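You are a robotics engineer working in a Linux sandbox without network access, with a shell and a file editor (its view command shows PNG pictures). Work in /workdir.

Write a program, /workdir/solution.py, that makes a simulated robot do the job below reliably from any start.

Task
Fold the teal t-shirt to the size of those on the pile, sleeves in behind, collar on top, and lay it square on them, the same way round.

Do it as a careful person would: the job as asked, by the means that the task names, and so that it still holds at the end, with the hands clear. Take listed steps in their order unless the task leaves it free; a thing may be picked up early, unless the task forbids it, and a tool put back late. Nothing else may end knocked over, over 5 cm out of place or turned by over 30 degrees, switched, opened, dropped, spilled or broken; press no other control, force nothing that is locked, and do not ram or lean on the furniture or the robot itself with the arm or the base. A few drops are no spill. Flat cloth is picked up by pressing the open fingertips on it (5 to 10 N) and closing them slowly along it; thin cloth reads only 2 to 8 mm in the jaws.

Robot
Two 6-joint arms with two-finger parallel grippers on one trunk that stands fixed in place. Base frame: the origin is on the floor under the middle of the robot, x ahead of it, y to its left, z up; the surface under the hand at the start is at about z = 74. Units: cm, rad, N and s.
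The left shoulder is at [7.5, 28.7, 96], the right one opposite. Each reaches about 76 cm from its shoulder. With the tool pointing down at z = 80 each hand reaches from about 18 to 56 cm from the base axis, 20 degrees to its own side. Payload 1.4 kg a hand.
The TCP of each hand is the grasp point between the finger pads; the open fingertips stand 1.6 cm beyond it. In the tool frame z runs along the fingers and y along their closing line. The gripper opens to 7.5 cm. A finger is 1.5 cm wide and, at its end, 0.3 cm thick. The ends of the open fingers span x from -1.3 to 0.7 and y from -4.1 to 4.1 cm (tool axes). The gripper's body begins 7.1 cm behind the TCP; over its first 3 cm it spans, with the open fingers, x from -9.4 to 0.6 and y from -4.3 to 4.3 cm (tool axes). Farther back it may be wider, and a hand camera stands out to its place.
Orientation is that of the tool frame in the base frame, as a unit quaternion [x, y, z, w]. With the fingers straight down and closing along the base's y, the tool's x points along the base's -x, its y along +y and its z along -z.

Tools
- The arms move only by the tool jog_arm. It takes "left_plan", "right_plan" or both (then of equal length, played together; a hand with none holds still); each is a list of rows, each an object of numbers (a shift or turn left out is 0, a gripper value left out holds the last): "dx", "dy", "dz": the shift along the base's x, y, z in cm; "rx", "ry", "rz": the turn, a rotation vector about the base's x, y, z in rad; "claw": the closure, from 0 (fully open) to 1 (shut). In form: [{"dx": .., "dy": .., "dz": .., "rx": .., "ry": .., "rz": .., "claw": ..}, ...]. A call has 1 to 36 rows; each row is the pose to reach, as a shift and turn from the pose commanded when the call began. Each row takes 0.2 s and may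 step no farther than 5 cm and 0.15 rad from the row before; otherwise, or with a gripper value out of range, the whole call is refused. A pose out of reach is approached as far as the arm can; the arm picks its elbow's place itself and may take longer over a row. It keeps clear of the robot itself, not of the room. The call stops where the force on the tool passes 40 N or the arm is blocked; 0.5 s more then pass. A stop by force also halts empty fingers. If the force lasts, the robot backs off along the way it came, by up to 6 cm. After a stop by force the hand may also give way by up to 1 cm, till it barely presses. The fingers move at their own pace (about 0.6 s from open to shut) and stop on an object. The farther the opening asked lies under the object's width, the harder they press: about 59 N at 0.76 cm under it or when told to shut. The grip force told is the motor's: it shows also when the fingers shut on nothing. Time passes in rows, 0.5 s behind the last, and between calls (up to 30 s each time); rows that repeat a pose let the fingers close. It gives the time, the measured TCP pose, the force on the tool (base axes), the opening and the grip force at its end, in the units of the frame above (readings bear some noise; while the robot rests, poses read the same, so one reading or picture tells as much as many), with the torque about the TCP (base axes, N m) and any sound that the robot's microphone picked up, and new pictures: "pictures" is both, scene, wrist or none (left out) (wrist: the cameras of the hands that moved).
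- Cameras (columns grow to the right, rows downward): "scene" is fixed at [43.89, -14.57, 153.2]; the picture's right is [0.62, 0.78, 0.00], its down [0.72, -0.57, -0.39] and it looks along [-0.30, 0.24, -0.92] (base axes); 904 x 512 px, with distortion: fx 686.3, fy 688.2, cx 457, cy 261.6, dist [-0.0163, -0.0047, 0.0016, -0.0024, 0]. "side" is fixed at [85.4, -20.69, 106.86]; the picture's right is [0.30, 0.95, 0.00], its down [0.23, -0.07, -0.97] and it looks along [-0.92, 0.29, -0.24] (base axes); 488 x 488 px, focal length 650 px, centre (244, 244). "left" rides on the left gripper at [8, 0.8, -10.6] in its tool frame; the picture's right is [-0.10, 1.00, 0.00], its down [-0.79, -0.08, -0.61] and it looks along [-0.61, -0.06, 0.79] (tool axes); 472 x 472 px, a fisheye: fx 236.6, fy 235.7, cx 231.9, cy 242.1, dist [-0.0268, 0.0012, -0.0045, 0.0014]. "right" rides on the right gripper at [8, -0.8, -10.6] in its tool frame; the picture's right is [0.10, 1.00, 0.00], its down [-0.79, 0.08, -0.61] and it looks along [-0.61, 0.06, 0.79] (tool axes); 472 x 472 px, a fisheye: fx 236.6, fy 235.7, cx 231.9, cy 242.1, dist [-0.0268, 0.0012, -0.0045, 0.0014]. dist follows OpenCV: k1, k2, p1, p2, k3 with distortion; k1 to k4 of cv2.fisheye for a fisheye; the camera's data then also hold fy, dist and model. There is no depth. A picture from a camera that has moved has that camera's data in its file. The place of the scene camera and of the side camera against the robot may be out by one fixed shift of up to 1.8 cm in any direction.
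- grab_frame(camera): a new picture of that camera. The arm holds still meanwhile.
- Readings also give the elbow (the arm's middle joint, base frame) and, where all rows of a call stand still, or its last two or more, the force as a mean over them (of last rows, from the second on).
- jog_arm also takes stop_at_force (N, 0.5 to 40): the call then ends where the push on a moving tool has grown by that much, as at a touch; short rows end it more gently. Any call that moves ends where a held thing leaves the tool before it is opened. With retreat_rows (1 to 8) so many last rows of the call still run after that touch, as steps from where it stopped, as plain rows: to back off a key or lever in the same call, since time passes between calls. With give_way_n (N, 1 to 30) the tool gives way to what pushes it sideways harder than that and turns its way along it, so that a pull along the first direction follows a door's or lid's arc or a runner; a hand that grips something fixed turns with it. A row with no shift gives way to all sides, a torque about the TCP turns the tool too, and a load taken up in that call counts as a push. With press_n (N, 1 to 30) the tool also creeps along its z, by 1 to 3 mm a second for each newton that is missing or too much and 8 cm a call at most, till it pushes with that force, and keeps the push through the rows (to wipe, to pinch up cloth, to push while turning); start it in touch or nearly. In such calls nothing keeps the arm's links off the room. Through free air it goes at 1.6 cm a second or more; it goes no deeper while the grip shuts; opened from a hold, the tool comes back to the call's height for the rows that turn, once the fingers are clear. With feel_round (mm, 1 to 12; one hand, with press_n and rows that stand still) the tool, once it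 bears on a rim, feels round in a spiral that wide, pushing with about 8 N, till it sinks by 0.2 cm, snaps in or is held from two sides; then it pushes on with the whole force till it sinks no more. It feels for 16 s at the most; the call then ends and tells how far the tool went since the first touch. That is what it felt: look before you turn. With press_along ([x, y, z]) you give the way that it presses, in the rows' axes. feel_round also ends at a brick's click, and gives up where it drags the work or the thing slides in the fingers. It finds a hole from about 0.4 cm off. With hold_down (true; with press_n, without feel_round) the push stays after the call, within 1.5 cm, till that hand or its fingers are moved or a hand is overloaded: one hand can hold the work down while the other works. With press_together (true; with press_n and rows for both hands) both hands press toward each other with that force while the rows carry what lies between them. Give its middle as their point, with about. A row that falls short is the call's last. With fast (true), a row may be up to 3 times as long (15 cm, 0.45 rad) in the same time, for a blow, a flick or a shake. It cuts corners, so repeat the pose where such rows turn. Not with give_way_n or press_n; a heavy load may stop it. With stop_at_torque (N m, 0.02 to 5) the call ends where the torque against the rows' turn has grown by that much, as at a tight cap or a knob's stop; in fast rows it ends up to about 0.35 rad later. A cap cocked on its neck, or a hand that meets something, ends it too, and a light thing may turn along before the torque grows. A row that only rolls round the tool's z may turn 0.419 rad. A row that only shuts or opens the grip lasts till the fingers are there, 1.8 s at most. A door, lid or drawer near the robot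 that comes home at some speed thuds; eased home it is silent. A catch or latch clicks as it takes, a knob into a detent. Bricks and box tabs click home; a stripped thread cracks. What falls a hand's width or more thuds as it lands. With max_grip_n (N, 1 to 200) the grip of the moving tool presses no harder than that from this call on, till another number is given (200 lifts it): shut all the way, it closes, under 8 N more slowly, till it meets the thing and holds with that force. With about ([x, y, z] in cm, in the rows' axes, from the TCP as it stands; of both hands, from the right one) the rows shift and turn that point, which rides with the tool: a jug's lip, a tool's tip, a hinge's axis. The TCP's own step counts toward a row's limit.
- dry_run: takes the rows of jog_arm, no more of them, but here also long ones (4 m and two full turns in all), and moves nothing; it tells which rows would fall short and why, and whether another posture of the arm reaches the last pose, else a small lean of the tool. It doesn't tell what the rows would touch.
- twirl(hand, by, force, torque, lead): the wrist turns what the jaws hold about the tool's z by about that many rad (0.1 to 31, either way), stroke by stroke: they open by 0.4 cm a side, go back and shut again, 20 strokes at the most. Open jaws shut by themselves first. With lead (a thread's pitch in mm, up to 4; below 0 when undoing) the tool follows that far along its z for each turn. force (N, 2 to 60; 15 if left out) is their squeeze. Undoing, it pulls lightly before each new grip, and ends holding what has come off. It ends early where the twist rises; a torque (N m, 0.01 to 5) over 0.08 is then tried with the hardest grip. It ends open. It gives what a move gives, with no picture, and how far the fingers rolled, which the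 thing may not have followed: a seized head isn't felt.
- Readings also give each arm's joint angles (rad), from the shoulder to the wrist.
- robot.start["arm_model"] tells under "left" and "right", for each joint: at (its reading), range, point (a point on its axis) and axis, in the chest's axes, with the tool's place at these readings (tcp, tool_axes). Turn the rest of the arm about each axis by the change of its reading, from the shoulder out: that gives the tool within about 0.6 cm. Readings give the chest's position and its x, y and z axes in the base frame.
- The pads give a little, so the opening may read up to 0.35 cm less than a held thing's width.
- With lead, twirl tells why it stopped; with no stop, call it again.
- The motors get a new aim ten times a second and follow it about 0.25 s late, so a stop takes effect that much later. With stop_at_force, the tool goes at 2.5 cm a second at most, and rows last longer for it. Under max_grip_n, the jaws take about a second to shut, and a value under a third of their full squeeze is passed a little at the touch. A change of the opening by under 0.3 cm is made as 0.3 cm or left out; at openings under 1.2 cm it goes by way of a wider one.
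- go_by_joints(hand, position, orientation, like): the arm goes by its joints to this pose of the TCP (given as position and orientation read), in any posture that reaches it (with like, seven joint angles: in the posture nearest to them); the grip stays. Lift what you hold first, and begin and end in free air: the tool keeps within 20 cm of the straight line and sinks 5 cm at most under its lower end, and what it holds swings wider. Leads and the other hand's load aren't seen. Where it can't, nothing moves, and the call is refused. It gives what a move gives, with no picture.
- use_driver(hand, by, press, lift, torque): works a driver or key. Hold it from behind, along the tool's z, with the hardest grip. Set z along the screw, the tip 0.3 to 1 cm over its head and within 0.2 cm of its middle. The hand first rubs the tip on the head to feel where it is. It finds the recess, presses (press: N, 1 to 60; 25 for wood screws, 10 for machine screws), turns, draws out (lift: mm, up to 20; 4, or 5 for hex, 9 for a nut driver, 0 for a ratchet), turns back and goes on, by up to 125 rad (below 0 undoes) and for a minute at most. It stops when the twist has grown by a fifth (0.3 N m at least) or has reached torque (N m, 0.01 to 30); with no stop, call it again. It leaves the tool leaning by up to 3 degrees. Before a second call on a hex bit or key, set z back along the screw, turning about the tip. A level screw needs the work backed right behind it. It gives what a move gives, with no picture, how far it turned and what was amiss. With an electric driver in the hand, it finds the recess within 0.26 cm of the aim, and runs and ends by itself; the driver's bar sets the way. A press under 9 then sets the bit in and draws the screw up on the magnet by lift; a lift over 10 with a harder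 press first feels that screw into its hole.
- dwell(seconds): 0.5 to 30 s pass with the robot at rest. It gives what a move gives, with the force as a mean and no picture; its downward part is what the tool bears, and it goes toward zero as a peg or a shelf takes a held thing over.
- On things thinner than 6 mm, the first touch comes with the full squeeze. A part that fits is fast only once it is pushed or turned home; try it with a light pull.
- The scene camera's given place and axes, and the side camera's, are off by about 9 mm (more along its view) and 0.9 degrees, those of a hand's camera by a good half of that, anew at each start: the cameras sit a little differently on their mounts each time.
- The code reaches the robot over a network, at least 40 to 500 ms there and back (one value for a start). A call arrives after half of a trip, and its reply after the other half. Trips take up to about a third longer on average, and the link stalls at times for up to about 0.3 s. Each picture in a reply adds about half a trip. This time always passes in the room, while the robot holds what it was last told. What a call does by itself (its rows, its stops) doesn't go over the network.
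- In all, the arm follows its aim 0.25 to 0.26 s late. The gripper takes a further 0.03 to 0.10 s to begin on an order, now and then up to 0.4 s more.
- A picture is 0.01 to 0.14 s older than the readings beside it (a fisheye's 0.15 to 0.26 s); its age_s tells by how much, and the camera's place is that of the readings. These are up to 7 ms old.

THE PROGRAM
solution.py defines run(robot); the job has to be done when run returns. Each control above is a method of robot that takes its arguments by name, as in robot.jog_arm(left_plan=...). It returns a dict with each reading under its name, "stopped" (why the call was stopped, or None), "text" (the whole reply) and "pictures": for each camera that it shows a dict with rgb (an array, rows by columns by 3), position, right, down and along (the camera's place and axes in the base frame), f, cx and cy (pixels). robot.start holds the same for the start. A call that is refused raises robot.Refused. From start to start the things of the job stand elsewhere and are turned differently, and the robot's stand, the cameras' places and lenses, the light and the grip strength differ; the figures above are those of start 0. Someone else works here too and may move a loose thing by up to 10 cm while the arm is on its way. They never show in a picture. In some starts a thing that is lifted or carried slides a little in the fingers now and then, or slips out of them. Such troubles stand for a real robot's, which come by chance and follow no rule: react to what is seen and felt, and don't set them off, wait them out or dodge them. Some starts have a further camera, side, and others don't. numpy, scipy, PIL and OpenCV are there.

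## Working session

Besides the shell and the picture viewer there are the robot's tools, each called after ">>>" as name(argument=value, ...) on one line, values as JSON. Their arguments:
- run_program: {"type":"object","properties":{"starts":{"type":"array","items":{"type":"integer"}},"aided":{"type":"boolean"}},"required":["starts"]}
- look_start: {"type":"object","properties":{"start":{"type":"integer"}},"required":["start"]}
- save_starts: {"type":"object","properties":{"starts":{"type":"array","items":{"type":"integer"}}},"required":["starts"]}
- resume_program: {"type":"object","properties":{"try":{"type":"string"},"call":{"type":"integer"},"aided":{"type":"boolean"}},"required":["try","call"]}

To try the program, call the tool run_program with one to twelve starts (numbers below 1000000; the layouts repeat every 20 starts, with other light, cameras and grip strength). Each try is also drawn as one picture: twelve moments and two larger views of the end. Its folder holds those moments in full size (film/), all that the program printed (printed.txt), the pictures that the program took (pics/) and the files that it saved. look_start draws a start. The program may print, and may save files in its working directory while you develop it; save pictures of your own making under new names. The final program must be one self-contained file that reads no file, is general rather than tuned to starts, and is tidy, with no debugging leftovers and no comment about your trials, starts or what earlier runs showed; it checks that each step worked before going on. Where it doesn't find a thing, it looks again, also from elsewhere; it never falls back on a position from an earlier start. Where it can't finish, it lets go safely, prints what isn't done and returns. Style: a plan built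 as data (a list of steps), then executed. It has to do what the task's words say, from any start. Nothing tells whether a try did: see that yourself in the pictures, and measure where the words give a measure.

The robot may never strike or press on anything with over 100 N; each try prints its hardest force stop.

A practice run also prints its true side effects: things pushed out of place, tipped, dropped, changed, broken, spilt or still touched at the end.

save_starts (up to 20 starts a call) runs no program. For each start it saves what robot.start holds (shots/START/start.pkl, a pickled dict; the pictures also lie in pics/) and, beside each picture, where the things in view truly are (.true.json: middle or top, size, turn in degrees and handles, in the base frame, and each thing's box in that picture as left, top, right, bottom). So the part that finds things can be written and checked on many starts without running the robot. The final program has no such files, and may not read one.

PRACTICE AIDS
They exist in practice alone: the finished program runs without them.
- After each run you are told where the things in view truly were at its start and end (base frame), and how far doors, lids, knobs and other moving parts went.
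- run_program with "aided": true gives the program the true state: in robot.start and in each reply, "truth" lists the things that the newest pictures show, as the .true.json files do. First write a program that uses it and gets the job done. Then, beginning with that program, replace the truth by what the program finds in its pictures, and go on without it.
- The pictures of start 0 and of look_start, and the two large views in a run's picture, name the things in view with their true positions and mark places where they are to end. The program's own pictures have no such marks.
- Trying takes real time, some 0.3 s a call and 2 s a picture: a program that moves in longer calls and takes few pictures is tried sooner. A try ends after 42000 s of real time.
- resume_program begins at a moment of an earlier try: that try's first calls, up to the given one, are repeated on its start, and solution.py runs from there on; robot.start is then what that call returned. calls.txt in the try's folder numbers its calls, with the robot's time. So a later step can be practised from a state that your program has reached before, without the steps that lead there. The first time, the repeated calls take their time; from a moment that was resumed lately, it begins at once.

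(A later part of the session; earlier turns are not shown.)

>>> run_program(starts=[2884,2909,2932,2955,2962,2996,3018,3020,3053,3079,3090,3107], aided=true)

```text
start 2884: the program ran to its end; ended at 119 s after 60 calls; force stops 0; side effects: tee pile was pushed out of place; picture: runs/022_start2884/film.png
truly, at the start (base frame, cm): teal t-shirt middle [39.6, -1.8, 75.2], its own corners (two of the hem, then the upper outer ends) [[47.1, 15.1, 75.1], [42.6, 12.4, 74.2], [54.1, 2.6, 74.8], [41.0, -11.5, 74.6]], the middle of its top edge [40.8, -19.5, 74.2], 47% lying open; folded yellow t-shirt middle [38.6, -40.8, 77.1], turned -78.0 degrees; folded white t-shirt middle [38.5, -39.9, 75.0], turned -80.0 degrees
truly, at the end (base frame, cm): teal t-shirt middle [39.9, -29.0, 80.4], its own corners (two of the hem, then the upper outer ends) [[41.9, -23.5, 78.5], [33.6, -30.1, 78.3], [43.2, -23.5, 79.0], [45.3, -28.2, 79.9]], the middle of its top edge [40.1, -20.9, 78.3], 20% lying open; folded yellow t-shirt middle [37.1, -27.8, 77.1], turned -84.0 degrees; folded white t-shirt middle [37.0, -27.2, 75.0], turned -86.0 degrees

start 2909: the program ran to its end; ended at 120 s after 60 calls; force stops 0; side effects: tee pile was pushed out of place; picture: runs/022_start2909/film.png
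truly, at the start (base frame, cm): teal t-shirt middle [42.6, 7.1, 75.2], its own corners (two of the hem, then the upper outer ends) [[46.1, 25.3, 75.1], [42.3, 21.6, 74.2], [55.7, 14.7, 74.8], [46.2, -2.0, 74.6]], the middle of its top edge [47.8, -9.9, 74.2], 47% lying open; folded yellow t-shirt middle [47.8, -35.4, 77.1], turned -77.0 degrees; folded white t-shirt middle [47.7, -34.5, 75.0], turned -79.0 degrees
truly, at the end (base frame, cm): teal t-shirt middle [48.1, -27.8, 79.6], its own corners (two of the hem, then the upper outer ends) [[40.5, -42.0, 74.2], [46.5, -33.4, 79.8], [40.5, -31.1, 78.8], [43.2, -21.3, 78.2]], the middle of its top edge [51.0, -20.6, 78.3], 30% lying open; folded yellow t-shirt middle [44.7, -25.7, 77.1], turned -68.0 degrees; folded white t-shirt middle [44.6, -26.0, 75.0], turned -70.0 degrees; wooden cruet stand middle [73.6, -29.0, 75.3], turned 90.0 degrees

start 2932: the program ran to its end; ended at 140 s after 61 calls; force stops 0; side effects: tee pile was pushed out of place; picture: runs/022_start2932/film.png
truly, at the start (base frame, cm): teal t-shirt middle [30.5, -2.2, 75.2], its own corners (two of the hem, then the upper outer ends) [[37.9, 14.8, 75.1], [33.4, 12.0, 74.2], [44.9, 2.4, 74.9], [32.0, -11.8, 74.6]], the middle of its top edge [31.9, -19.9, 74.2], 47% lying open; folded yellow t-shirt middle [38.1, -39.6, 77.1], turned -104.0 degrees; folded white t-shirt middle [38.0, -39.4, 75.0], turned -106.0 degrees
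truly, at the end (base frame, cm): teal t-shirt middle [42.8, -30.5, 80.0], its own corners (two of the hem, then the upper outer ends) [[26.1, -37.6, 74.6], [41.4, -32.0, 80.6], [37.1, -28.1, 78.7], [44.6, -24.9, 78.7]], the middle of its top edge [50.5, -22.0, 77.9], 25% lying open; folded yellow t-shirt middle [39.2, -28.6, 77.1], turned -83.0 degrees; folded white t-shirt middle [39.3, -27.8, 75.0], turned -86.0 degrees

start 2955: the program ran to its end; ended at 126 s after 55 calls; force stops 0; side effects: tee pile was pushed out of place; picture: runs/022_start2955/film.png
truly, at the start (base frame, cm): teal t-shirt middle [37.8, 2.6, 75.2], its own corners (two of the hem, then the upper outer ends) [[47.2, 18.6, 75.1], [42.4, 16.4, 74.2], [52.7, 5.3, 74.9], [38.1, -7.2, 74.6]], the middle of its top edge [37.0, -15.1, 74.2], 47% lying open; folded yellow t-shirt middle [40.2, -36.1, 77.1], turned -91.0 degrees; folded white t-shirt middle [40.0, -36.0, 75.0], turned -94.0 degrees
truly, at the end (base frame, cm): teal t-shirt middle [41.7, -31.0, 79.7], its own corners (two of the hem, then the upper outer ends) [[27.0, -37.6, 74.7], [39.0, -33.4, 78.7], [34.3, -33.4, 78.5], [39.9, -23.6, 78.6]], the middle of its top edge [46.3, -21.9, 78.3], 28% lying open; folded yellow t-shirt middle [39.8, -28.6, 77.1], turned -78.0 degrees; folded white t-shirt middle [39.8, -27.5, 75.0], turned -80.0 degrees

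start 2962: the program ran to its end; ended at 129 s after 55 calls; force stops 0; side effects: tee pile was pushed out of place; picture: runs/022_start2962/film.png
truly, at the start (base frame, cm): teal t-shirt middle [46.5, -1.5, 75.2], its own corners (two of the hem, then the upper outer ends) [[50.9, 16.5, 75.1], [46.9, 13.0, 74.2], [59.9, 5.4, 74.8], [49.7, -10.7, 74.6]], the middle of its top edge [50.9, -18.7, 74.2], 47% lying open; folded yellow t-shirt middle [42.2, -40.6, 77.1], turned -84.0 degrees; folded white t-shirt middle [42.2, -39.9, 75.0], turned -87.0 degrees
truly, at the end (base frame, cm): teal t-shirt middle [43.0, -30.3, 79.8], its own corners (two of the hem, then the upper outer ends) [[30.5, -41.7, 74.2], [40.3, -33.1, 79.9], [34.9, -32.5, 78.5], [43.2, -22.7, 78.3]], the middle of its top edge [47.4, -21.4, 78.3], 28% lying open; folded yellow t-shirt middle [40.8, -28.6, 77.1], turned -78.0 degrees; folded white t-shirt middle [40.8, -28.0, 75.0], turned -78.0 degrees

start 2996: the program ran to its end; ended at 46 s after 26 calls; force stops 0; side effects: none; picture: runs/022_start2996/film.png
truly, at the start (base frame, cm): teal t-shirt middle [31.4, 3.2, 75.2], its own corners (two of the hem, then the upper outer ends) [[38.2, 20.4, 75.1], [33.8, 17.5, 74.2], [45.7, 8.2, 74.8], [33.2, -6.4, 74.6]], the middle of its top edge [33.4, -14.4, 74.2], 47% lying open; folded yellow t-shirt middle [38.2, -41.2, 77.1], turned -76.0 degrees; folded white t-shirt middle [38.0, -40.3, 75.0], turned -78.0 degrees; wooden cruet stand middle [63.6, -34.0, 75.3], turned 90.0 degrees; checked napkin middle [68.9, -0.5, 75.3], its own corners [[83.1, 14.2, 74.0], [57.3, 17.0, 74.0], [58.0, -17.0, 74.0], [74.2, -18.6, 74.0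]], 65% lying open; white salt pot middle [76.0, -24.0, 77.3], turned 90.0 degrees
truly, at the end (base frame, cm): teal t-shirt middle [32.2, 3.2, 74.8], its own corners (two of the hem, then the upper outer ends) [[30.9, 25.5, 75.6], [34.2, 24.8, 75.8], [33.0, -8.8, 75.8], [34.1, -4.8, 74.6]], the middle of its top edge [32.4, -16.1, 74.2], 50% lying open; bread basket middle [69.0, 34.0, 76.0], turned 90.0 degrees
<run_path>.OutOfReach: the arms would be in each other's way

start 3018: the program ran to its end; ended at 117 s after 55 calls; force stops 0; side effects: tee pile was pushed out of place; picture: runs/022_start3018/film.png
truly, at the start (base frame, cm): teal t-shirt middle [46.9, 3.5, 75.2], its own corners (two of the hem, then the upper outer ends) [[50.9, 21.6, 75.1], [47.0, 18.0, 74.2], [60.2, 10.7, 74.8], [50.2, -5.7, 74.6]], the middle of its top edge [51.6, -13.6, 74.2], 47% lying open; folded yellow t-shirt middle [41.9, -34.5, 77.1], turned -84.0 degrees; folded white t-shirt middle [41.9, -33.8, 75.0], turned -86.0 degrees
truly, at the end (base frame, cm): teal t-shirt middle [40.6, -29.1, 80.1], its own corners (two of the hem, then the upper outer ends) [[43.2, -25.2, 79.8], [25.8, -35.5, 74.8], [34.4, -20.6, 78.6], [41.8, -27.2, 79.7]], the middle of its top edge [44.0, -22.0, 78.3], 22% lying open; folded yellow t-shirt middle [41.2, -28.6, 77.1], turned -77.0 degrees; folded white t-shirt middle [41.1, -27.6, 75.0], turned -79.0 degrees

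start 3020: the program ran to its end; ended at 121 s after 60 calls; force stops 0; side effects: tee pile was pushed out of place; picture: runs/022_start3020/film.png
truly, at the start (base frame, cm): teal t-shirt middle [39.4, 2.7, 75.2], its own corners (two of the hem, then the upper outer ends) [[42.2, 21.0, 75.1], [38.6, 17.2, 74.2], [52.2, 10.7, 74.9], [43.3, -6.2, 74.6]], the middle of its top edge [45.2, -14.0, 74.2], 47% lying open; folded yellow t-shirt middle [45.3, -38.8, 77.1], turned -102.0 degrees; folded white t-shirt middle [45.1, -38.8, 75.0], turned -104.0 degrees
truly, at the end (base frame, cm): teal t-shirt middle [50.5, -23.9, 80.2], its own corners (two of the hem, then the upper outer ends) [[49.3, -17.9, 78.3], [48.1, -24.9, 79.6], [47.8, -19.5, 78.3], [52.3, -20.7, 80.0]], the middle of its top edge [53.6, -20.1, 81.7], 18% lying open; folded yellow t-shirt middle [44.5, -26.1, 77.1], turned -66.0 degrees; folded white t-shirt middle [44.4, -26.3, 75.0], turned -71.0 degrees; wooden cruet stand middle [73.6, -34.0, 75.3], turned 90.0 degrees

start 3053: the program ran to its end; ended at 134 s after 60 calls; force stops 0; side effects: tee pile was pushed out of place; picture: runs/022_start3053/film.png
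truly, at the start (base frame, cm): teal t-shirt middle [47.9, -3.9, 75.2], its own corners (two of the hem, then the upper outer ends) [[57.4, 12.0, 75.1], [52.6, 9.8, 74.2], [62.8, -1.2, 74.9], [48.2, -13.7, 74.6]], the middle of its top edge [47.0, -21.6, 74.2], 47% lying open; folded yellow t-shirt middle [45.6, -40.3, 77.1], turned -91.0 degrees; folded white t-shirt middle [45.4, -40.1, 75.0], turned -93.0 degrees
truly, at the end (base frame, cm): teal t-shirt middle [44.9, -28.5, 79.7], its own corners (two of the hem, then the upper outer ends) [[31.6, -40.7, 74.2], [42.8, -30.6, 79.9], [38.7, -29.5, 79.6], [43.6, -22.5, 78.7]], the middle of its top edge [46.7, -20.2, 78.3], 28% lying open; folded yellow t-shirt middle [42.4, -27.6, 77.1], turned -65.0 degrees; folded white t-shirt middle [42.6, -28.0, 75.0], turned -67.0 degrees

start 3079: the program ran to its end; ended at 125 s after 60 calls; force stops 0; side effects: tee pile was pushed out of place; picture: runs/022_start3079/film.png
truly, at the start (base frame, cm): teal t-shirt middle [36.5, 5.4, 75.2], its own corners (two of the hem, then the upper outer ends) [[45.9, 21.4, 75.1], [41.1, 19.2, 74.2], [51.4, 8.2, 74.8], [36.9, -4.4, 74.6]], the middle of its top edge [35.7, -12.3, 74.2], 47% lying open; folded yellow t-shirt middle [40.2, -39.7, 77.1], turned -112.0 degrees; folded white t-shirt middle [40.0, -38.9, 75.0], turned -114.0 degrees
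truly, at the end (base frame, cm): teal t-shirt middle [45.3, -28.4, 80.4], its own corners (two of the hem, then the upper outer ends) [[48.0, -21.8, 80.1], [42.1, -27.6, 79.4], [44.4, -25.8, 79.4], [47.9, -26.2, 79.7]], the middle of its top edge [42.5, -19.6, 78.4], 18% lying open; folded yellow t-shirt middle [41.5, -28.6, 77.1], turned -70.0 degrees; folded white t-shirt middle [41.3, -28.2, 75.0], turned -74.0 degrees; wooden cruet stand middle [68.6, -34.0, 75.3], turned 90.0 degrees

start 3090: the program ran to its end; ended at 111 s after 55 calls; force stops 0; side effects: tee pile was pushed out of place; picture: runs/022_start3090/film.png
truly, at the start (base frame, cm): teal t-shirt middle [33.3, 0.1, 75.2], its own corners (two of the hem, then the upper outer ends) [[39.2, 17.7, 75.1], [34.9, 14.5, 74.2], [47.3, 5.9, 74.8], [35.7, -9.4, 74.6]], the middle of its top edge [36.2, -17.4, 74.2], 48% lying open; folded yellow t-shirt middle [45.3, -40.6, 77.1], turned -74.0 degrees; folded white t-shirt middle [45.2, -39.9, 75.0], turned -76.0 degrees
truly, at the end (base frame, cm): teal t-shirt middle [42.7, -31.7, 79.9], its own corners (two of the hem, then the upper outer ends) [[43.4, -34.2, 78.7], [29.2, -43.3, 74.2], [38.9, -28.4, 79.0], [48.5, -27.8, 78.6]], the middle of its top edge [44.2, -19.3, 78.6], 28% lying open; folded yellow t-shirt middle [40.8, -29.0, 77.1], turned -72.0 degrees; folded white t-shirt middle [40.8, -29.1, 75.0], turned -73.0 degrees

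start 3107: the program ran to its end; ended at 52 s after 34 calls; force stops 0; side effects: none; picture: runs/022_start3107/film.png
truly, at the start (base frame, cm): teal t-shirt middle [30.7, -2.2, 75.2], its own corners (two of the hem, then the upper outer ends) [[36.2, 15.5, 75.1], [32.0, 12.2, 74.2], [44.5, 3.9, 74.9], [33.3, -11.6, 74.6]], the middle of its top edge [34.0, -19.6, 74.2], 47% lying open; folded yellow t-shirt middle [32.5, -40.8, 77.1], turned -71.0 degrees; folded white t-shirt middle [32.3, -40.3, 75.0], turned -74.0 degrees
truly, at the end (base frame, cm): teal t-shirt middle [32.5, 3.8, 74.8], its own corners (two of the hem, then the upper outer ends) [[30.7, 26.6, 75.4], [33.1, 25.1, 75.6], [32.3, -7.8, 76.2], [34.9, -5.5, 74.5]], the middle of its top edge [33.1, -15.5, 74.2], 50% lying open; bread basket middle [69.0, 34.0, 76.0], turned 90.0 degrees
<run_path>.OutOfReach: the arms would be in each other's way
```

```bash
cd /workdir; ls; ls src dev old; wc -l src/*.py dev/*.py; ls runs | tail -30
```

```text
__pycache__
dev
old
pics
runs
shots
solution.py
src
start0
view
dev:
build.sh
cm.pkl
cm.py
cm_data.py
cm_fit.pkl
cm_fit.py
collect.py
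ct.py
ct2.py
e1.py
e2.py
e3.py
e4.py
e5.py
e6.py
e7.py
e8.py
fake.py
final.py
fit1.py
fit2.py
fit3.py
fit4.py
fit5.py
geo.py
harness.py
hp.py
kin.py
lg.sh
lib.py
load.py
looks.py
manh.py
maps.py
mont.py
notes.py
o1.py
o2.py
op.py
ov.py
probe.py
r1.py
seq.py
spy.py
t1.py
t10.py
t2.py
t3.py
t4.py
t5.py
t6.py
t7.py
t8.py
t9.py
tile.py
u1.py
u2.py
u3.py
u4.py
u5.py
u6.py
variants.py
w1.py
w2.py
w3.py
w4.py
w5.py
x1.py
x2.py
x3.py
x4.py
x5.py
x6.py
y1.py
y2.py
y3.py
zp.py
zq.py
zr.py
zs.py
zt.py

old:
e_job_012.py
e_job_015.py
e_job_z.py
variants_012.py
variants_015.py
variants_z.py

src:
a_head.py
b_view.py
c_arm.py
d_shape.py
e_job.py
    55 src/a_head.py
   143 src/b_view.py
   254 src/c_arm.py
   137 src/d_shape.py
   362 src/e_job.py
    20 dev/cm.py
    21 dev/cm_data.py
    42 dev/cm_fit.py
    35 dev/collect.py
    30 dev/ct.py
    16 dev/ct2.py
    15 dev/e1.py
    18 dev/e2.py
    88 dev/e3.py
    37 dev/e4.py
    19 dev/e5.py
    22 dev/e6.py
    64 dev/e7.py
    36 dev/e8.py
    61 dev/fake.py
    17 dev/final.py
    18 dev/fit1.py
    26 dev/fit2.py
    30 dev/fit3.py
    31 dev/fit4.py
    29 dev/fit5.py
    35 dev/geo.py
    67 dev/harness.py
    27 dev/hp.py
    43 dev/kin.py
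    93 dev/lib.py
    22 dev/load.py
    13 dev/looks.py
    57 dev/manh.py
    13 dev/maps.py
    20 dev/mont.py
     6 dev/notes.py
    10 dev/o1.py
     8 dev/o2.py
    29 dev/op.py
    13 dev/ov.py
    40 dev/probe.py
    19 dev/r1.py
    14 dev/seq.py
    15 dev/spy.py
    11 dev/t1.py
    14 dev/t10.py
    27 dev/t2.py
    31 dev/t3.py
    19 dev/t4.py
    29 dev/t5.py
    23 dev/t6.py
    17 dev/t7.py
    22 dev/t8.py
    47 dev/t9.py
     9 dev/tile.py
    16 dev/u1.py
    17 dev/u2.py
     9 dev/u3.py
    15 dev/u4.py
    17 dev/u5.py
    17 dev/u6.py
    30 dev/variants.py
    15 dev/w1.py
     9 dev/w2.py
     8 dev/w3.py
    10 dev/w4.py
     7 dev/w5.py
     8 dev/x1.py
     5 dev/x2.py
     9 dev/x3.py
     9 dev/x4.py
    25 dev/x5.py
    10 dev/x6.py
    14 dev/y1.py
    14 dev/y2.py
    12 dev/y3.py
    19 dev/zp.py
    11 dev/zq.py
    16 dev/zr.py
    13 dev/zs.py
    17 dev/zt.py
  2771 total
019_start2515
019_start2522
019_start2554
019_start2565
019_start2599
019_start2600
019_start2633
020_start2644
020_start2664
020_start2684
021_start2700
021_start2701
021_start2702
021_start2703
021_start2704
021_start2705
021_start2706
021_start2707
022_start2884
022_start2909
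022_start2932
022_start2955
022_start2962
022_start2996
022_start3018
022_start3020
022_start3053
022_start3079
022_start3090
022_start3107
```

```bash
cd /workdir; cat src/a_head.py src/b_view.py src/c_arm.py
```

```text
"""Fold the teal t-shirt and lay it on the pile.

Lengths are in cm in the robot's base frame, angles in degrees unless noted.
"""
import re
from typing import NamedTuple

import cv2
import numpy as np
from scipy.optimize import least_squares
from scipy.spatial import cKDTree
from scipy.spatial.transform import Rotation

HANDS = ("left", "right")
TABLE = 74.0                # height of the table top
OPEN = 7.5                  # widest opening of a gripper
TIP = 1.6                   # the fingertips stand this far beyond the TCP


class Trouble(Exception):
    """A step did not work."""


class OutOfReach(Trouble):
    """An arm cannot get there."""


def unit(vector):
    return np.asarray(vector, float) / np.linalg.norm(vector)


def at(xy, z):
    return np.array([xy[0], xy[1], z], float)


def bearing(vector):
    return float(np.degrees(np.arctan2(vector[1], vector[0])))


def wrap(angle):
    return (angle + 180) % 360 - 180


def toward(angle):
    return np.array([np.cos(np.radians(angle)), np.sin(np.radians(angle))])


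def turn_matrix(vector):
    return cv2.Rodrigues(np.asarray(vector, float))[0]


def turn_vector(matrix):
    return Rotation.from_matrix(matrix).as_rotvec()


# ------------------------------------------------------------------ cameras

MAP_ORIGIN = np.array([8.0, -66.0])     # the table as a picture from above:
MAP_SIZE = (300, 460)                   # columns run along x, rows along y
MAP_SCALE = 4.0                         # pixels per cm
MAP_XY = MAP_ORIGIN + np.stack(np.meshgrid(*map(np.arange, MAP_SIZE)), -1) / MAP_SCALE


def tealness(rgb):
    """Over 1 on the teal shirt."""
    red, green, blue = np.moveaxis(rgb.astype(np.float32), -1, 0)
    return np.where(blue < 1.35 * green + 5, (green - red) / (green + red + 30) / 0.085, 0)


def yellowness(rgb):
    """Over 1 on the top shirt of the pile, but not on its print."""
    red, green, blue = np.moveaxis(rgb.astype(np.float32), -1, 0)
    return np.where((red > 0.9 * green) & (green > 0.64 * red), (green - blue) / (green + blue + 40) / 0.22, 0)


class View:
    """A picture of a hand's fisheye camera, with the tool's pose as it was read."""

    def __init__(self, picture, tcp, tool, opening):
        self.rgb = np.asarray(picture["rgb"])
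        self.focal = np.array([picture["f"], picture.get("fy", picture["f"])])
        self.centre = np.array([picture["cx"], picture["cy"]])
        self.dist = np.asarray(picture["dist"], float)
        self.axes = np.array([picture[name] for name in ("right", "down", "along")], float)
        self.place = np.array(picture["position"], float)
        self.tcp, self.tool, self.opening = tcp, tool, opening
        self.edges, self.lengths = self.room_edges()

    def stretch(self, angle):
        return 1 + sum(k * angle ** (2 * i + 2) for i, k in enumerate(self.dist[:4]))

    def pixels(self, points):
        local = (points - self.place) @ self.axes.T
        radius = np.hypot(local[..., 0], local[..., 1]) + 1e-9
        angle = np.minimum(np.arctan2(radius, local[..., 2]), 1.4)
        return self.centre + self.focal * local[..., :2] * (angle * self.stretch(angle) / radius)[..., None]

    def rays(self, pixels):
        flat = (pixels - self.centre) / self.focal
        radius = np.linalg.norm(flat, axis=-1, keepdims=True) + 1e-9
        angle = radius
        for _ in range(5):
            angle = radius / self.stretch(angle)
        return np.concatenate([flat / radius * np.sin(angle), np.cos(angle)], -1) @ self.axes

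    def clear(self, rays, margin=0.35):
        """Which rays lie in the picture's circle and pass by the hand's own gripper."""
        local, eye = rays @ self.tool, (self.place - self.tcp) @ self.tool
        reach = eye[0] / np.maximum(-local[..., 0], 1e-3)
        side, depth = np.abs(eye[1] + reach * local[..., 1]), eye[2] + reach * local[..., 2]
        shut = (OPEN - self.opening) / 2
        outer = np.interp(depth, [-9.0, -8.8, -6.5, -4.8, -0.5, 2.3], [1.8, 4.2, 6.6, 6.6, 4.9, 4.2])
        inner = np.interp(depth, [-5.9, -5.7, 0.0, 2.3], [-9.0, 2.5, 3.4, 3.9])
        hidden = ((depth < 2.3 + margin) & (side > inner - shut - margin)
                  & (side < outer - shut * (depth > -6.5) + margin))
        return ~hidden & (rays @ self.axes[2] > np.cos(1.06))

    def fingertip(self, guess):
        """The pixel of the dark finger's point near a guessed pixel."""
        column, row = np.round(guess).astype(int)
        patch = cv2.GaussianBlur(self.rgb[row - 26:row + 40, column - 26:column + 27, 1], (0, 0), 0.6)
        patch = cv2.resize(patch, None, fx=3, fy=3, interpolation=cv2.INTER_CUBIC).astype(float)
        dark, light = np.percentile(patch[-30:], 15), np.percentile(patch[:90], 30)
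        count, labels = cv2.connectedComponents((patch <= dark + 0.4 * abs(light - dark)).astype(np.uint8))
        rows, columns = np.nonzero(labels == 1 + np.bincount(labels[-1], minlength=count)[1:].argmax())
        point = [columns[rows < rows.min() + 6].mean(), rows.min()]
        return np.array([column - 26, row - 26]) + (np.array(point) - 1) / 3

    def mount(self):
        """The camera's place in the tool frame, from where it sees the open fingertips; or None."""
        half = self.opening / 2 + 0.15
        tips = self.tcp + np.array([[0.65, -half, TIP], [0.65, half, TIP]]) @ self.tool.T
        rays = self.rays(np.array([self.fingertip(guess) for guess in self.pixels(tips)]))
        across = [np.eye(3) - np.outer(ray, ray) for ray in rays]
        place = np.linalg.solve(across[0] + across[1], across[0] @ tips[0] + across[1] @ tips[1])
        if np.linalg.norm(across[0] @ (tips[0] - place)) > 0.09 or np.linalg.norm(place - self.place) > 2.2:
            return None
        return (place - self.tcp) @ self.tool

    def room_edges(self):
        """Rays to both ends of the straight edges that belong to neither gripper nor shirts."""
        grey = cv2.GaussianBlur(cv2.cvtColor(self.rgb, cv2.COLOR_RGB2GRAY).astype(np.float32), (0, 0), 0.9)
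        found = cv2.createLineSegmentDetector(cv2.LSD_REFINE_STD, 1.0).detect(np.uint8(np.sqrt(grey * 255)))[0]
        ends = np.zeros((0, 2, 2)) if found is None else found.reshape(-1, 2, 2).astype(float)
        length = np.linalg.norm(ends[:, 0] - ends[:, 1], axis=1)
        middle = ends.mean(1)
        cloth = cv2.dilate(np.uint8(tealness(cv2.blur(self.rgb, (5, 5))) > 2), np.ones((15, 15)))
        column, row = np.clip(middle.astype(int), 0, np.array(grey.shape[::-1]) - 1).T
        keep = (length > 9) & self.clear(self.rays(middle), 1.2) & (cloth[row, column] == 0)
        return self.rays(ends[keep]), length[keep]

    def tilt(self, guess, spread):
        """The turn (a rotation vector) that makes the room's edges run along the base's axes.

        It is sought within about `spread` degrees of the guess. Also gives how well it is known.
        """
        normals = np.cross(self.edges[:, 0], self.edges[:, 1])
        normals /= np.linalg.norm(normals, axis=1, keepdims=True)
        middles = self.edges.sum(1) / np.linalg.norm(self.edges.sum(1), axis=1, keepdims=True)
        lever = np.sqrt(np.maximum(1 - middles ** 2, 0.05))
        noise = (np.radians(0.25) + 0.25 / self.lengths)[:, None]
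        prior = np.radians(spread) ** -2

        steps = np.radians(spread) * np.linspace(-2.1, 2.1, 13)
        trials = np.stack(np.meshgrid(steps, steps, steps), -1).reshape(-1, 3)
        miss = np.abs(normals @ Rotation.from_rotvec(guess + trials).as_matrix().transpose(0, 2, 1)) / lever
        votes = np.exp(-(miss.min(2) / (noise[:, 0] + np.radians(0.8))) ** 2) @ self.lengths
        turn = guess + trials[np.argmax((votes + 1) * (1 - 0.02 * prior * (trials ** 2).sum(1)))]

        for slack in np.radians([1.0, 0.7, 0.5, 0.3, 0.15, 0, 0, 0]):
            turned = normals @ turn_matrix(turn).T
            miss = turned / lever
            weight = (noise + slack) ** -2 / (1 + (miss / (1.5 * (noise + slack))) ** 2) ** 2
            weight *= np.abs(miss) == np.abs(miss).min(1, keepdims=True)
            hessian, slope = prior * np.eye(3), prior * (turn - guess)
            for axis in range(3):
                rate = np.cross(turned, np.eye(3)[axis]) / lever[:, [axis]]
                hessian += (rate * weight[:, [axis]]).T @ rate
                slope += rate.T @ (weight[:, axis] * miss[:, axis])
            turn = turn - np.linalg.solve(hessian, slope)
        return turn, np.sqrt(np.diag(np.linalg.inv(hessian)))

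    def put_right(self, shift, turn, mount):
        """Shift and turn the tool's pose as read, and set the camera on its true mount."""
        self.tcp = self.tcp + shift
        self.tool, self.axes = turn_matrix(turn) @ self.tool, self.axes @ turn_matrix(turn).T
        self.place = self.tcp + self.tool @ mount

    def from_above(self, height):
        """The map's colours as if all lay at this height, and which of its pixels are in sight."""
        points = np.dstack([MAP_XY, np.full(MAP_XY.shape[:2], height)])
        pixels = self.pixels(points).astype(np.float32)
        rays = (points - self.place) / np.linalg.norm(points - self.place, axis=-1, keepdims=True)
        inside = (pixels > 1).all(-1) & (pixels < np.array(self.rgb.shape[1::-1]) - 2).all(-1)
        colours = cv2.remap(self.rgb, pixels[..., 0], pixels[..., 1], cv2.INTER_LINEAR)
        return colours, inside & self.clear(rays)


# ------------------------------------------------------------------ arms

class Goal(NamedTuple):
    """Where the point between the fingertips is to be, and what the hand does there."""
    tip: np.ndarray
    tool: np.ndarray
    opening: float
    push: float = 0.0       # N, downward

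    def moved(self, shift, **changes):
        return self._replace(tip=self.tip + shift, **changes)


def pointing(yaw, lean=0.0, heading=None):
    """The tool's axes. At yaw 0 the fingers close along y; they lean out toward the heading."""
    hinge = at(toward((yaw if heading is None else heading) - 90), 0)
    return turn_matrix(np.radians(lean) * hinge) @ turn_matrix([0, 0, np.radians(yaw)]) @ np.diag([-1.0, 1, -1])


def between(first, second, part):
    turn = turn_matrix(part * turn_vector(second.tool @ first.tool.T))
    return Goal(first.tip + part * (second.tip - first.tip), turn @ first.tool,
                second.opening, first.push + part * (second.push - first.push))


class Arm:
    """One arm: its kinematics, its joints' friction and what its camera tells of its readings' errors."""

    JOINTS = [0, 1, 3, 4, 5, 6]
    LAG_UP = np.array([0.005, 0.021, 0.014, 0.027, 0.019, 0.02])     # rad that a joint trails its aim
    LAG_DOWN = np.array([0.005, 0.030, 0.021, 0.027, 0.019, 0.02])
    STIFFNESS = np.array([8000, 8000, 8000, 1000, 1000, 1000])       # N cm / rad
    BENT = 1.05                                                      # rad; a straighter elbow is not accurate
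    OFF_JOINTS = [0, 3, 4, 5]                                        # whose readings may be off
    ERROR_SPREAD = np.radians([0.4, 3.0, 1.5, 2.5, 0.5, 0.5])        # of these, and of the camera's tilt
    DROOP = 0.04                                                     # rad that the wrist gives under a level tool

    def __init__(self, name, start):
        self.name = name
        model = {key: np.array(value, float) for key, value in start["arm_model"][name].items()}
        chest, axes = np.array(start["chest position"], float), np.array(start["chest axes"], float)
        self.zero, self.limits = model["at"][self.JOINTS], model["range"][self.JOINTS] + [0.012, -0.012]
        self.limits[2, 0] = 0.36                                     # never a straight elbow
        self.points = chest + model["point"][self.JOINTS] @ axes
        self.axes = np.array([unit(axis) for axis in model["axis"][self.JOINTS] @ axes])
        self.home = chest + model["tcp"] @ axes, Rotation.from_matrix((model["tool_axes"] @ axes).T).as_matrix()
        self.mounts, self.tilts, self.errors, self.zeroed = [], [], np.zeros(6), np.zeros((3, 6))
        self.ahead = self.solve(Goal(at(self.points[0] + [30, 0, 0], TABLE + 10), pointing(0), 0), self.zero)[0]
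        self.zeroed = self.forward(self.ahead)[2]
        self.read(start)
        self.rest()

    def read(self, reply):
        self.tcp = np.array(reply[self.name + "_position"], float)
        self.tool = Rotation.from_quat(reply[self.name + "_orientation"]).as_matrix()
        self.opening = float(reply[self.name + "_grip_width"])
        self.joints = np.array(reply[self.name + "_joint angles"], float)[self.JOINTS]

    def rest(self):
        """Take it that the arm aims at where it stands."""
        self.aim, self.lag = (self.tcp, self.tool), np.zeros(6)
        self.goal = Goal(*self.truly(self.joints)[:2], 0.0 if self.opening < 1 else self.opening)

    def forward(self, joints):
        """The TCP, the tool's axes, and how both go with each joint."""
        turn, shift, points, axes = np.eye(3), np.zeros(3), [], []
        for point, axis, angle in zip(self.points, self.axes, joints - self.zero):
            points.append(turn @ point + shift)
            axes.append(turn @ axis)
            turn = turn @ turn_matrix(axis * angle)
            shift = points[-1] - turn @ point
        tcp = turn @ self.home[0] + shift
        return tcp, turn @ self.home[1], np.cross(axes, tcp - points).T, np.array(axes).T

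    def truly(self, joints):
        """As forward, but for the fingertips and with the errors of the readings put right.

        The wrist's errors turn the tool; they also shift it, except where the arm points straight ahead.
        """
        tcp, tool, moves, turns = self.forward(joints)
        lean = tool[:2, 2] @ unit((tcp - self.points[0])[:2])
        tcp = tcp + (moves - self.zeroed)[:, 3:] @ self.errors[1:4] + moves[:, 3] * self.DROOP * lean
        tool = turn_matrix(turns[:, self.OFF_JOINTS] @ self.errors[:4]) @ tool
        return tcp + TIP * tool[:, 2], tool, moves, turns

    def solve(self, goal, joints):
        """The joint readings at which the hand is truly at the goal, and by how many cm and degrees it misses."""
        low, high = self.limits[:, 0] + self.LAG_DOWN, self.limits[:, 1] - self.LAG_UP
        for _ in range(40):
            tip, tool, moves, turns = self.truly(joints)
            miss = np.r_[goal.tip - tip, 5 * turn_vector(goal.tool @ tool.T)]
            rates = np.vstack([moves, 5 * turns])
            step = np.linalg.solve(rates.T @ rates + 0.3 * np.eye(6), rates.T @ miss)
            rates[:, ((joints <= low) & (step < 0)) | ((joints >= high) & (step > 0))] = 0
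            step = np.linalg.solve(rates.T @ rates + 0.3 * np.eye(6), rates.T @ miss)
            joints = np.clip(joints + step * min(1, 0.3 / (np.abs(step).max() + 1e-9)), low, high)
            if np.abs(step).max() < 3e-4:
                break
        return joints, np.linalg.norm(miss[:3]), np.degrees(np.linalg.norm(miss[3:]) / 5)

    def reachable(self, goal):
        joints, miss, twist = self.solve(goal, self.ahead)
        if miss > 0.2 or twist > 1.5 or joints[2] < 0.7 * self.BENT:
            raise OutOfReach(f"the {self.name} hand cannot reach {np.round(goal.tip)}")
        return goal

    def upright(self, tip, yaw, opening, lean=0):
        """A goal with level fingertips, turned and leaning no more than it takes to reach the place."""
        out = bearing(tip - self.points[0])
        way = np.sign((out - yaw + 180) % 360 - 180)
        for more, turn in sorted(((more, turn) for more in range(0, 41 - lean, 4) for turn in range(0, 41, 10)),
                                 key=lambda pair: pair[0] + 0.8 * pair[1]):
            goal = Goal(tip, pointing(yaw + way * turn, lean + more), opening)
            joints, miss, twist = self.solve(goal, self.ahead)
            if miss < 0.2 and twist < 1.5 and joints[2] > self.BENT:
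                return goal
        raise OutOfReach(f"the {self.name} hand cannot reach {np.round(tip)}")

    def leaning(self, tip, yaw, least=0, most=45, heading=None):
        """A goal for shut fingers, leaning (out from the shoulder) no more than it takes to reach the place."""
        out, joints = bearing(tip - self.points[0]) if heading is None else heading, self.ahead
        for lean in range(int(least), most + 1, 5):
            goal = Goal(tip, pointing(yaw, lean, out), 0.0)
            joints, miss, twist = self.solve(goal, joints)
            if miss < 0.2 and twist < 1.5 and joints[2] > self.BENT - lean / 130:
                return goal
        raise OutOfReach(f"the {self.name} hand cannot reach {np.round(tip)}")

    def aims(self, goals):
        """The poses to command, so that the soft, sticking joints bring the hand through these goals.

        Also gives by how much the joints trail their aim at the end.
        """
        joints, moved, lag, result = self.joints, self.joints, self.lag, []
        for goal in goals:
            joints = self.solve(goal, joints)[0]
            going = np.abs(joints - moved) > 0.003
            lag = np.where(going, np.where(joints > moved, self.LAG_UP, -self.LAG_DOWN), lag)
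            moved = np.where(going, joints, moved)
            press = -goal.push * self.forward(joints)[2][2] / self.STIFFNESS
            result.append((*self.forward(np.clip(joints + lag + press, *self.limits.T))[:2], goal.opening))
        return result, lag

    def plan(self, aims):
        """Aims as the rows of a call."""
        return [dict(zip(("dx", "dy", "dz", "rx", "ry", "rz", "claw"), map(float, (
            *(tcp - self.aim[0]), *turn_vector(tool @ self.aim[1].T), np.clip(1 - opening / OPEN, 0, 1)))))
            for tcp, tool, opening in aims]

    def view(self, picture):
        """The picture with its true pose; it also improves what is known of the arm's errors."""
        view = View(picture, self.tcp, self.tool, self.opening)
        mount = view.mount() if self.opening > 3 else None
        if mount is not None:
            self.mounts.append(mount)
        _, tool, _, turns = self.forward(self.joints)
        rates = np.c_[turns[:, self.OFF_JOINTS], tool[:, :2]]
        self.tilts.append((rates, *view.tilt(np.zeros(3), 3.5)))
        design, seen, doubt = (np.concatenate(part) for part in zip(*self.tilts))
        doubt = np.radians(0.3) + 2 * doubt
        for tolerance in (99, 3, 1.5, 1.5):
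            weight = doubt ** -2 / (1 + ((design @ self.errors - seen) / (tolerance * doubt)) ** 2)
            self.errors = np.linalg.solve((design.T * weight) @ design + np.diag(self.ERROR_SPREAD ** -2),
                                          (design.T * weight) @ seen)
        mount = np.median(self.mounts, 0) if self.mounts else (view.place - view.tcp) @ view.tool
        tip, true_tool = self.truly(self.joints)[:2]
        shift = tip - TIP * true_tool[:, 2] - self.forward(self.joints)[0]
        view.put_right(shift, view.tilt(rates @ self.errors, 0.3)[0], mount)
        return view


class Hands:
    """Moves both arms along paths of goals."""

    def __init__(self, robot):
        self.robot = robot
        self.arms = {name: Arm(name, robot.start) for name in HANDS}

    def __getitem__(self, name):
        return self.arms[name]

    def in_steps(self, paths, last, step, turn):
        """The paths from these goals on, the hands in step, by about so many cm and rad at a time."""
        fine, last = {name: [] for name in paths}, dict(last)
        for goals in zip(*paths.values()):
            count = max(max(np.linalg.norm(goal.tip - last[name].tip) / step,
                            np.linalg.norm(turn_vector(goal.tool @ last[name].tool.T)) / turn, 1)
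                        for name, goal in zip(paths, goals))
            count = int(np.ceil(count - 0.05))
            for name, goal in zip(paths, goals):
                fine[name] += [between(last[name], goal, (i + 1) / count) for i in range(count)]
                last[name] = goal
        return fine

    def move(self, paths, step=3.5, wait=0):
        """Go through the goals of each path, by about `step` cm a row."""
        fine = self.in_steps(paths, {name: self[name].goal for name in paths}, step, 0.115)
        aims, lags = zip(*(self[name].aims(goals + goals[-1:] * wait) for name, goals in fine.items()))
        rows, short = [dict(zip(paths, row)) for row in zip(*aims)], 0
        while rows:
            rows = self.in_rows(rows)
            done, gap = self.jog(rows[:36])
            rows, short = rows[done:], short + (gap > 0)
            if gap > 3 or short > 5:
                raise OutOfReach("a move fell short")
        for (name, goals), lag in zip(paths.items(), lags):
            self[name].goal, self[name].lag = goals[-1], lag

    def in_rows(self, aims):
        """The rows of (TCP, tool, opening) for each hand, with no step longer than the robot takes."""
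        last, rows = {name: self[name].aim for name in aims[0]}, []
        for row in aims:
            steps = {name: (tcp - last[name][0], turn_vector(tool @ last[name][1].T), opening)
                     for name, (tcp, tool, opening) in row.items()}
            count = 1 + int(max(max(np.linalg.norm(shift) / 4.95, np.linalg.norm(turn) / 0.147)
                                for shift, turn, _ in steps.values()))
            for part in np.arange(1, count + 1) / count:
                rows.append({name: (last[name][0] + part * shift, turn_matrix(part * turn) @ last[name][1], opening)
                             for name, (shift, turn, opening) in steps.items()})
            last = row
        return rows

    def jog(self, rows):
        """One call. Gives how many rows it took, and by how many cm the last of them fell short."""
        reply = self.robot.jog_arm(**{name + "_plan": self[name].plan([row[name] for row in rows]) for name in rows[0]})
        short = [(int(row), float(gap) + 0.01) for row, gap in re.findall(r"\(row (\d+):.*?short by ([\d.]+) cm", reply["text"])]
        if short:
            note("short", text=[line for line in reply["text"].splitlines() if "approached" in line])
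        for name, arm in self.arms.items():
            arm.read(reply)
            if name in rows[0]:
                arm.aim = rows[-1][name][:2]
                if short or reply["stopped"]:
                    arm.rest()
        if reply["stopped"]:
            raise Trouble(f"a move was stopped: {reply['stopped']}")
        return max(short, default=(len(rows), 0))

    def can_do(self, paths):
        """Whether the arms can go through these goals without meeting each other or the body."""
        fine = self.in_steps(paths, {name: goals[0] for name, goals in paths.items()}, 6.5, 0.4)
        aims = {name: self[name].aims(goals)[0] for name, goals in fine.items()}
        for first in range(0, min(map(len, aims.values())), 36):
            text = self.robot.dry_run(**{name + "_plan": self[name].plan(aims[name][first:first + 36])
                                         for name in paths})["text"]
            note("dry", text=text[:400])
            if "fall short" in text:
                return False
        return True

    def view(self, name):
        return self[name].view(self.robot.grab_frame(camera=name)["pictures"][name])
```

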